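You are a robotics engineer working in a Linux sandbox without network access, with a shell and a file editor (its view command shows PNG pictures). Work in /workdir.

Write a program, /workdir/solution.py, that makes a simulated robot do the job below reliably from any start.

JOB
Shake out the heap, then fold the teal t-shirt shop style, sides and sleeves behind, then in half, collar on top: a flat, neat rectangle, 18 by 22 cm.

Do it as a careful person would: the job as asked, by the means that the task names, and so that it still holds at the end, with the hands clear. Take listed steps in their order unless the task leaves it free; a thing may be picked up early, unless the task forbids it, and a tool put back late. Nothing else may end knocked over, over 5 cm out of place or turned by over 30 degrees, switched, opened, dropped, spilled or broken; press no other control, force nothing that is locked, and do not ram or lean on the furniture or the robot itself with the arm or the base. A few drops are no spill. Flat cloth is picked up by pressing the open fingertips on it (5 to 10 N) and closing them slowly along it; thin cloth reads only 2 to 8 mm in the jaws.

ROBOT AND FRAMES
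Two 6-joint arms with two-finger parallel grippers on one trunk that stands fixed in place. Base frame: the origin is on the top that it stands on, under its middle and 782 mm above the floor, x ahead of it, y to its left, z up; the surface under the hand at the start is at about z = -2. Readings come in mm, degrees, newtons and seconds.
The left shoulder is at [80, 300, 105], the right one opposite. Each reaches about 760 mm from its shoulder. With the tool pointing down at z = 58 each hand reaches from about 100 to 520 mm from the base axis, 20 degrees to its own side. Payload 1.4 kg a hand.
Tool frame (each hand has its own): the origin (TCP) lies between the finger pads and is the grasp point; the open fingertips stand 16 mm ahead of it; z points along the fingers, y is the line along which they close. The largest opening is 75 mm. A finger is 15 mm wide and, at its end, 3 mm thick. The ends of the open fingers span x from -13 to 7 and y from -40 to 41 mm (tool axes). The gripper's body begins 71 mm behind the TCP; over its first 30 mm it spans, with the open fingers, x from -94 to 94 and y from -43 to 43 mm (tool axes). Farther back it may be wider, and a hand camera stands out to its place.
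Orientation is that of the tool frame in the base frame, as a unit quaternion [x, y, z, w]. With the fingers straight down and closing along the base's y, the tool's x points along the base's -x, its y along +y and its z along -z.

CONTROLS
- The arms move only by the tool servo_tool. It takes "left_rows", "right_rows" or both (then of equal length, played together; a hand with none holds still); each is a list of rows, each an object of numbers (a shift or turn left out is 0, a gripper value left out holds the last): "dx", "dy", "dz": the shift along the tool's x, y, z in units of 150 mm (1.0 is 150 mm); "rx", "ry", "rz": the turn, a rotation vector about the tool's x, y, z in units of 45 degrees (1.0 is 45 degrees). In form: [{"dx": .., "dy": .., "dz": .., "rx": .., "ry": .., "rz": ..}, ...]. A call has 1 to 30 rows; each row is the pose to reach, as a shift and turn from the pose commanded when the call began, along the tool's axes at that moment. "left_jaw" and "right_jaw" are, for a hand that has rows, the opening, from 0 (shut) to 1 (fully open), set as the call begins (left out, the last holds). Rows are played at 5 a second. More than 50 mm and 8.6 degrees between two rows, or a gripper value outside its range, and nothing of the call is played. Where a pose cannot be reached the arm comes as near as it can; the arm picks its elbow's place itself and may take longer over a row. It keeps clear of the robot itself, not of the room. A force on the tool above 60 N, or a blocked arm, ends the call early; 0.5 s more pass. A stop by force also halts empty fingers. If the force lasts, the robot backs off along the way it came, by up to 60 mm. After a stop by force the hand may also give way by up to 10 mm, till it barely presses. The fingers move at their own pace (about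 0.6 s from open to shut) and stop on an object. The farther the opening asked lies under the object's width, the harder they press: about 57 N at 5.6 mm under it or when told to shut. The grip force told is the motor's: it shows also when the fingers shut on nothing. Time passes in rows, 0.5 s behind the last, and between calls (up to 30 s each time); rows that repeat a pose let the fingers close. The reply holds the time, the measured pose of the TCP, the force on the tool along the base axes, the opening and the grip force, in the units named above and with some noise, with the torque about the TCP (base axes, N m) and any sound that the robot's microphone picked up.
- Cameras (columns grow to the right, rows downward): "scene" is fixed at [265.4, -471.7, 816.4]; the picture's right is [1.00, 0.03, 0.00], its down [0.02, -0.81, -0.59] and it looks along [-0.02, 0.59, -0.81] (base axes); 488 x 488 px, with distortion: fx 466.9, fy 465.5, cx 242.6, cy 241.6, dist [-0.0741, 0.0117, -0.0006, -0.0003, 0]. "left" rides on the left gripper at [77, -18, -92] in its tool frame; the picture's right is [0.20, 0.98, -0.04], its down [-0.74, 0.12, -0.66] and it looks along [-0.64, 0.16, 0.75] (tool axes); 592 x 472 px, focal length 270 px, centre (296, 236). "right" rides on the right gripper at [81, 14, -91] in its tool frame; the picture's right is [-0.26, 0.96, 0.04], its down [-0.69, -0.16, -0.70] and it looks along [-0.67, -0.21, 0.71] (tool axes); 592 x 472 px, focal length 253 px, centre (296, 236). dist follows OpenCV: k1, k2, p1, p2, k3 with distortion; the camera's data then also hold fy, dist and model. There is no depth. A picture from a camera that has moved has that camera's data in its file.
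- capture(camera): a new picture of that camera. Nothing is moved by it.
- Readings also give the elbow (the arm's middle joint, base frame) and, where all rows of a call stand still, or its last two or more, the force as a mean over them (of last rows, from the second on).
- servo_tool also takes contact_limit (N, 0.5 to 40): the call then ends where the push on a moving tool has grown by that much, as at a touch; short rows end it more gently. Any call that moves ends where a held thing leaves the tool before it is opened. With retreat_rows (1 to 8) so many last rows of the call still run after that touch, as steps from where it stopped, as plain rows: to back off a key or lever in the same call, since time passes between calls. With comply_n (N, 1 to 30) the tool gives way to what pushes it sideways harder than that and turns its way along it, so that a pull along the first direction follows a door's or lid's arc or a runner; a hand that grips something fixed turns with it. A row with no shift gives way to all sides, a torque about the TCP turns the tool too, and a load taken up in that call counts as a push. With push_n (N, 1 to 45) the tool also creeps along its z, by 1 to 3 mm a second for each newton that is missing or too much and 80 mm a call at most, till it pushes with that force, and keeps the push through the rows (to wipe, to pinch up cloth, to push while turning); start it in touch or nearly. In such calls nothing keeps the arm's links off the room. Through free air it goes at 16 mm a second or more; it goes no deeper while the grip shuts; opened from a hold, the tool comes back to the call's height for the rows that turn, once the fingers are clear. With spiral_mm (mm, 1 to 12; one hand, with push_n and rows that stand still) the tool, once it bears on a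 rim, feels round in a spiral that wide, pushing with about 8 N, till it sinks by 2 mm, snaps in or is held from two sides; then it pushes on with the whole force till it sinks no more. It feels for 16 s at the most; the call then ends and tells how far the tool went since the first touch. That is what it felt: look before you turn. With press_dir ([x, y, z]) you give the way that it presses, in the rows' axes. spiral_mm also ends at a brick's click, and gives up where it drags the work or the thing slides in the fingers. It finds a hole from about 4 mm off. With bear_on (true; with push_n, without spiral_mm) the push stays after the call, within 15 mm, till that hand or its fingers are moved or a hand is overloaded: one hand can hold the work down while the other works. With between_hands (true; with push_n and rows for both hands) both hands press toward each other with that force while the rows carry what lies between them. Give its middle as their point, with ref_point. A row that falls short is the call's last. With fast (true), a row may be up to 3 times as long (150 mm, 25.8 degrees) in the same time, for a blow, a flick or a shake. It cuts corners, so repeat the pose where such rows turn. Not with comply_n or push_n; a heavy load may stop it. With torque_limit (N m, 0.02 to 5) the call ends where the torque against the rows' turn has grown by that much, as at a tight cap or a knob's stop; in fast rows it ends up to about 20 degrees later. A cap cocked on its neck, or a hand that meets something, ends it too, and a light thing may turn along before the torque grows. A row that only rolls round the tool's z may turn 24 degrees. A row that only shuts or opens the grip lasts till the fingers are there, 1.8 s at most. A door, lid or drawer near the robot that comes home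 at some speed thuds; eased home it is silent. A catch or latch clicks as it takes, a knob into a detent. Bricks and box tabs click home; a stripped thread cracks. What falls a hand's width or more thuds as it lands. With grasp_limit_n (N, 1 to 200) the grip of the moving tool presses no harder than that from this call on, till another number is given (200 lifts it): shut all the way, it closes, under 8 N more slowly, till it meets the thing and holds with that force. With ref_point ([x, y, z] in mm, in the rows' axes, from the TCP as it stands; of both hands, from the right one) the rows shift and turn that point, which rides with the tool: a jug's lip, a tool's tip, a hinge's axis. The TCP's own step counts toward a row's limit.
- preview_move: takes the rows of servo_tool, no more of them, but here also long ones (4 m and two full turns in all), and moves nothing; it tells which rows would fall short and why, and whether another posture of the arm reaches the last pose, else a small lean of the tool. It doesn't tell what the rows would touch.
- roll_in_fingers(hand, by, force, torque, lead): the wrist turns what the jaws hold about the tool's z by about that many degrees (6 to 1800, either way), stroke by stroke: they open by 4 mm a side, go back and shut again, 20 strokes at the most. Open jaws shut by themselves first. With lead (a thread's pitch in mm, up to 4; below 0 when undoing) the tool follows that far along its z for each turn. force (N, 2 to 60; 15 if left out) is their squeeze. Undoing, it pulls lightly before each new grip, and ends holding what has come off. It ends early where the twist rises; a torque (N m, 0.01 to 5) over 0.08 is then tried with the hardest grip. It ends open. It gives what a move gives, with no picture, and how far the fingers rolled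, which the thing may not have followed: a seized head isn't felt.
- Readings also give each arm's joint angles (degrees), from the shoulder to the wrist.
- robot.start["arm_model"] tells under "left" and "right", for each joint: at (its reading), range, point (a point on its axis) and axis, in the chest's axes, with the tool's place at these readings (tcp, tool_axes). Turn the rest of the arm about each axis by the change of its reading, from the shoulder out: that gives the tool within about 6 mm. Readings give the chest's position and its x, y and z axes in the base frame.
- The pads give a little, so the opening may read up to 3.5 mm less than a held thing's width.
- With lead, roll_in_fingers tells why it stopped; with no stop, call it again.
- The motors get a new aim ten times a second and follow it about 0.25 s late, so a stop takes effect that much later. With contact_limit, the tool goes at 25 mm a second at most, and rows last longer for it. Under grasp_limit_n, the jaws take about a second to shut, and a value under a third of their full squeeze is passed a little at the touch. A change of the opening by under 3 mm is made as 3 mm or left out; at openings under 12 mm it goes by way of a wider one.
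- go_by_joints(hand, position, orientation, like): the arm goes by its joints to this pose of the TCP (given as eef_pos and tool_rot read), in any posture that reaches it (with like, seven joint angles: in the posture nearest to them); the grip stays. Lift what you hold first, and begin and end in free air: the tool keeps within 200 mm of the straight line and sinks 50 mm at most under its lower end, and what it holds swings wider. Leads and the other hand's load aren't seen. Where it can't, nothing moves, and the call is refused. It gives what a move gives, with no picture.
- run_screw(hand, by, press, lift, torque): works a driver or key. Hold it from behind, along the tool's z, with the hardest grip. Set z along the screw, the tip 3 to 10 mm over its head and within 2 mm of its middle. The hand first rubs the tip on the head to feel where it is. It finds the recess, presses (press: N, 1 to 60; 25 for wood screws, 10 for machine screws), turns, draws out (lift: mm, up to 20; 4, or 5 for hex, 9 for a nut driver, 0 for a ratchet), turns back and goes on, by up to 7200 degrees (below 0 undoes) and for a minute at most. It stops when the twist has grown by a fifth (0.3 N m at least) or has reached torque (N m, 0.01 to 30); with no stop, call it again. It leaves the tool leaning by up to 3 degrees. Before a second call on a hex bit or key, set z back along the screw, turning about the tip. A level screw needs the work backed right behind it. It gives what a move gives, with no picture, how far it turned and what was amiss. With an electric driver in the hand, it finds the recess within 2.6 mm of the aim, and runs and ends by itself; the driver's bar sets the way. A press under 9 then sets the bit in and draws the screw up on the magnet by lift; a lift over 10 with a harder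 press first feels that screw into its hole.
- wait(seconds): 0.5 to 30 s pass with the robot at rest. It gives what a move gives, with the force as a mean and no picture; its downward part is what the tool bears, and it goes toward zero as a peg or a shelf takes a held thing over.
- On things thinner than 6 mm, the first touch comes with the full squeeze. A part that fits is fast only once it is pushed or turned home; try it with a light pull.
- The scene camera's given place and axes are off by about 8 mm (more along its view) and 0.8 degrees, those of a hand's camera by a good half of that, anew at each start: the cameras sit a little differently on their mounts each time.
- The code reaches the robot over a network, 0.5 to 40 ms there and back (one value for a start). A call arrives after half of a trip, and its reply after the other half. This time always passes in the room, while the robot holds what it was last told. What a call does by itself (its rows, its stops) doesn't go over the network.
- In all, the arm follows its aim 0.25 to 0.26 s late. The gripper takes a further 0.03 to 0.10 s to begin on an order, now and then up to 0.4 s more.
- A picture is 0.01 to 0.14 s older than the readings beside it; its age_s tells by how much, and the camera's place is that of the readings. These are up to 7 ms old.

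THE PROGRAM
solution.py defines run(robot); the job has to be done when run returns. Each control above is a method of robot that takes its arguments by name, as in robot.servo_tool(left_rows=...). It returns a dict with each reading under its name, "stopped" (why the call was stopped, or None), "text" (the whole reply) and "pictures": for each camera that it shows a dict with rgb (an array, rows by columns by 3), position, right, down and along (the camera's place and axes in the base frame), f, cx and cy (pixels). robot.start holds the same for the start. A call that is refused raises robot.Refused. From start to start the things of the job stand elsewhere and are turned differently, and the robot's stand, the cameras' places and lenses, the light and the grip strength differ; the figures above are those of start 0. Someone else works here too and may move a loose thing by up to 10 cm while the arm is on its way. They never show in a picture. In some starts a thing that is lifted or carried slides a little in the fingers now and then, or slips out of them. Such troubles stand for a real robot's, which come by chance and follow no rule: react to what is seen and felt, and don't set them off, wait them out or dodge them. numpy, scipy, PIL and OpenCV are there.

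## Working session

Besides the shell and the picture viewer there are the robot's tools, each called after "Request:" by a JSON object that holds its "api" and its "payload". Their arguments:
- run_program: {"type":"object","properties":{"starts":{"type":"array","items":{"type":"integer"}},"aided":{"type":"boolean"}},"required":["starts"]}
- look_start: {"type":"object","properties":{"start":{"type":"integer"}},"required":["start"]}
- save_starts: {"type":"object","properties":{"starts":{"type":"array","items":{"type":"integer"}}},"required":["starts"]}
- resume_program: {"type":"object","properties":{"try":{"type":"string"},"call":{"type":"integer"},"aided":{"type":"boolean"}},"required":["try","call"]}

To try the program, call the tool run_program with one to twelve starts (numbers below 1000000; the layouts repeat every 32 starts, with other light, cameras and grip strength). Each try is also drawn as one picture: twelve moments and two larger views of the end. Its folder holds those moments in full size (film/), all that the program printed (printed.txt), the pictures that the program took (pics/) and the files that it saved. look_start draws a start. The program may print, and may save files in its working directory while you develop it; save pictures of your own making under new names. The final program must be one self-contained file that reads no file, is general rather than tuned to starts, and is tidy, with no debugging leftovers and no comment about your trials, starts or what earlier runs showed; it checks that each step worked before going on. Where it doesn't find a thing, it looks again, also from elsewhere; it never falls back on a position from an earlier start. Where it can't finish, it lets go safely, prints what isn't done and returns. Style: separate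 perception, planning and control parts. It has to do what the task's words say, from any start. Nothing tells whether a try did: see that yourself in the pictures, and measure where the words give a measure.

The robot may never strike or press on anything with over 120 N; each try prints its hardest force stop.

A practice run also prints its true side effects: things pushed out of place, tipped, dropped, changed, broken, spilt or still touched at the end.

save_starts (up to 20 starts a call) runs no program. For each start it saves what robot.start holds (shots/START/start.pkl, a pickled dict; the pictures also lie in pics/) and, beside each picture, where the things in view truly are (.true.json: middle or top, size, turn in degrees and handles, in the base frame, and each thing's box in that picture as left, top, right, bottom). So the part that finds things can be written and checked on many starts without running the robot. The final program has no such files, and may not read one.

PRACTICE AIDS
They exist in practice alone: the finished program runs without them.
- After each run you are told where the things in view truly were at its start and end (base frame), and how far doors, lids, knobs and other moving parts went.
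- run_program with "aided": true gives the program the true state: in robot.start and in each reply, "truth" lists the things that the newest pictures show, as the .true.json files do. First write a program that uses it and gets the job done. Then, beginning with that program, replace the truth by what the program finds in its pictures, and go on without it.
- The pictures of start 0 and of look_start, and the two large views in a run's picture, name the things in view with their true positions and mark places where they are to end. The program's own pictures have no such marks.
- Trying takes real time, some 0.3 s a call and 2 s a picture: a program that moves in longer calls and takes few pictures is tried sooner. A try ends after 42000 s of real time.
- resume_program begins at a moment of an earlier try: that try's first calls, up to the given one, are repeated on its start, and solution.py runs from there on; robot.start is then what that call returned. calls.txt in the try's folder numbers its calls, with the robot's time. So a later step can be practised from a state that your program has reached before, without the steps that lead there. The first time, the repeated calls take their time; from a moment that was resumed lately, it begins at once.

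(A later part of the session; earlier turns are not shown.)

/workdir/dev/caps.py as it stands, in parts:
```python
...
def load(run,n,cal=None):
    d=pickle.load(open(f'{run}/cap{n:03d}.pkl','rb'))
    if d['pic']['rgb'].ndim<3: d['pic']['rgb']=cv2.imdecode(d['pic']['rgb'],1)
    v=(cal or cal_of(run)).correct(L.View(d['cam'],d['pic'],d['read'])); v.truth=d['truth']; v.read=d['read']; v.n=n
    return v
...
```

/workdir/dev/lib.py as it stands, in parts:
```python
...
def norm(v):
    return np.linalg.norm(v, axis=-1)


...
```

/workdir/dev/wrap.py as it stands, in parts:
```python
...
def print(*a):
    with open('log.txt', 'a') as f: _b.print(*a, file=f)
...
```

View /workdir/view/m.jpg

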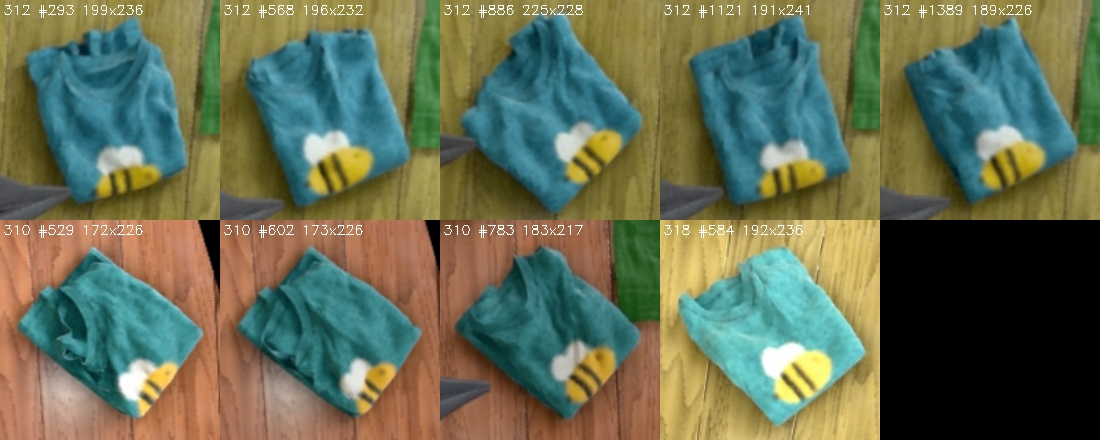

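```bash
cd /workdir && python3 -c "
import pickle; b=pickle.load(open('dev/layouts.pkl','rb'))[22]['bean bowl']; print({k:b[k] for k in b if k in ('centre','middle','turn','turn_deg')})"; cmp solution.py runs/056_start319/solution.py && echo "same file as tested"; grep -n -i -E "open\(|truth|pickle|debug|TODO|trial|start [0-9]" solution.py; grep -n "^import\|^from\|print(" solution.py
```

```text
same file as tested
644:            trial = Layout((0, 0), hemward)
645:            i, j = np.nonzero(normals @ (self.normals[::2] @ trial.axes).T > np.cos(np.radians(15)))
646:            shifts = outline[i] - trial.place(self.shape[::2])[j]
6:import collections
7:import contextlib
8:import functools
9:import itertools
11:import cv2
12:import numpy as np
13:from scipy import ndimage
14:from scipy.spatial import cKDTree
15:from scipy.spatial.transform import Rotation
1851:            print("Setback:", setback)
1918:                print(f"The shirt is folded, {packet.width:.0f} by {packet.length:.0f} mm, with the collar on top.")
1929:        print("The job is not done:", setback)Traceback (most recent call last):
  File "<string>", line 2, in <module>
    import pickle; b=pickle.load(open('dev/layouts.pkl','rb'))[22]['bean bowl']; print({k:b[k] for k in b if k in ('centre','middle','turn','turn_deg')})
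                     ~~~~~~~~~~~~~~~~~~~~~~~~~~~~~~~~~~~~~~~~~~~~~^^^^^^^^^^^^^
KeyError: 'bean bowl'
```

```bash
cd /workdir/dev && cat > t.py <<'EOF'
import glob, json, cv2, numpy as np
num=lambda p:int(p.split('/')[-1].split('_')[0])
P=[(p,json.load(open(p[:-3]+'json'))) for p in sorted(glob.glob('/workdir/runs/056_start310/pics/*left.png'),key=num)]
ref=P[-2][1]['position']; S=[x for x in P if np.linalg.norm(np.subtract(x[1]['position'],ref))<12]
X,Y=np.meshgrid(np.arange(737,537,-1.),np.arange(251,51,-1.),indexing='ij'); T=[]
for p,c in (S[0],S[-1]):
    l=(np.dstack([X,Y,np.full_like(X,30.)])-c['position'])@np.array([c['right'],c['down'],c['along']]).T
    T.append(cv2.remap(cv2.imread(p),(l[...,:2]/l[...,2:]*c['f']+[c['cx'],c['cy']]).astype(np.float32),None,cv2.INTER_CUBIC)); print(p[-14:])
cv2.imwrite('/workdir/view/m.jpg',cv2.resize(np.hstack(T),None,fx=1.5,fy=1.5))
EOF
rm -f ../view/m.jpg; python3 t.py
```

```text
s/014_left.png
s/783_left.png
```

View /workdir/view/m.jpg

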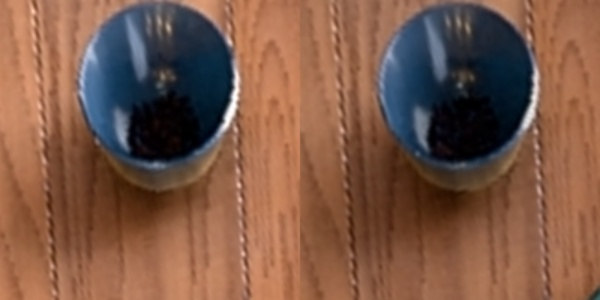

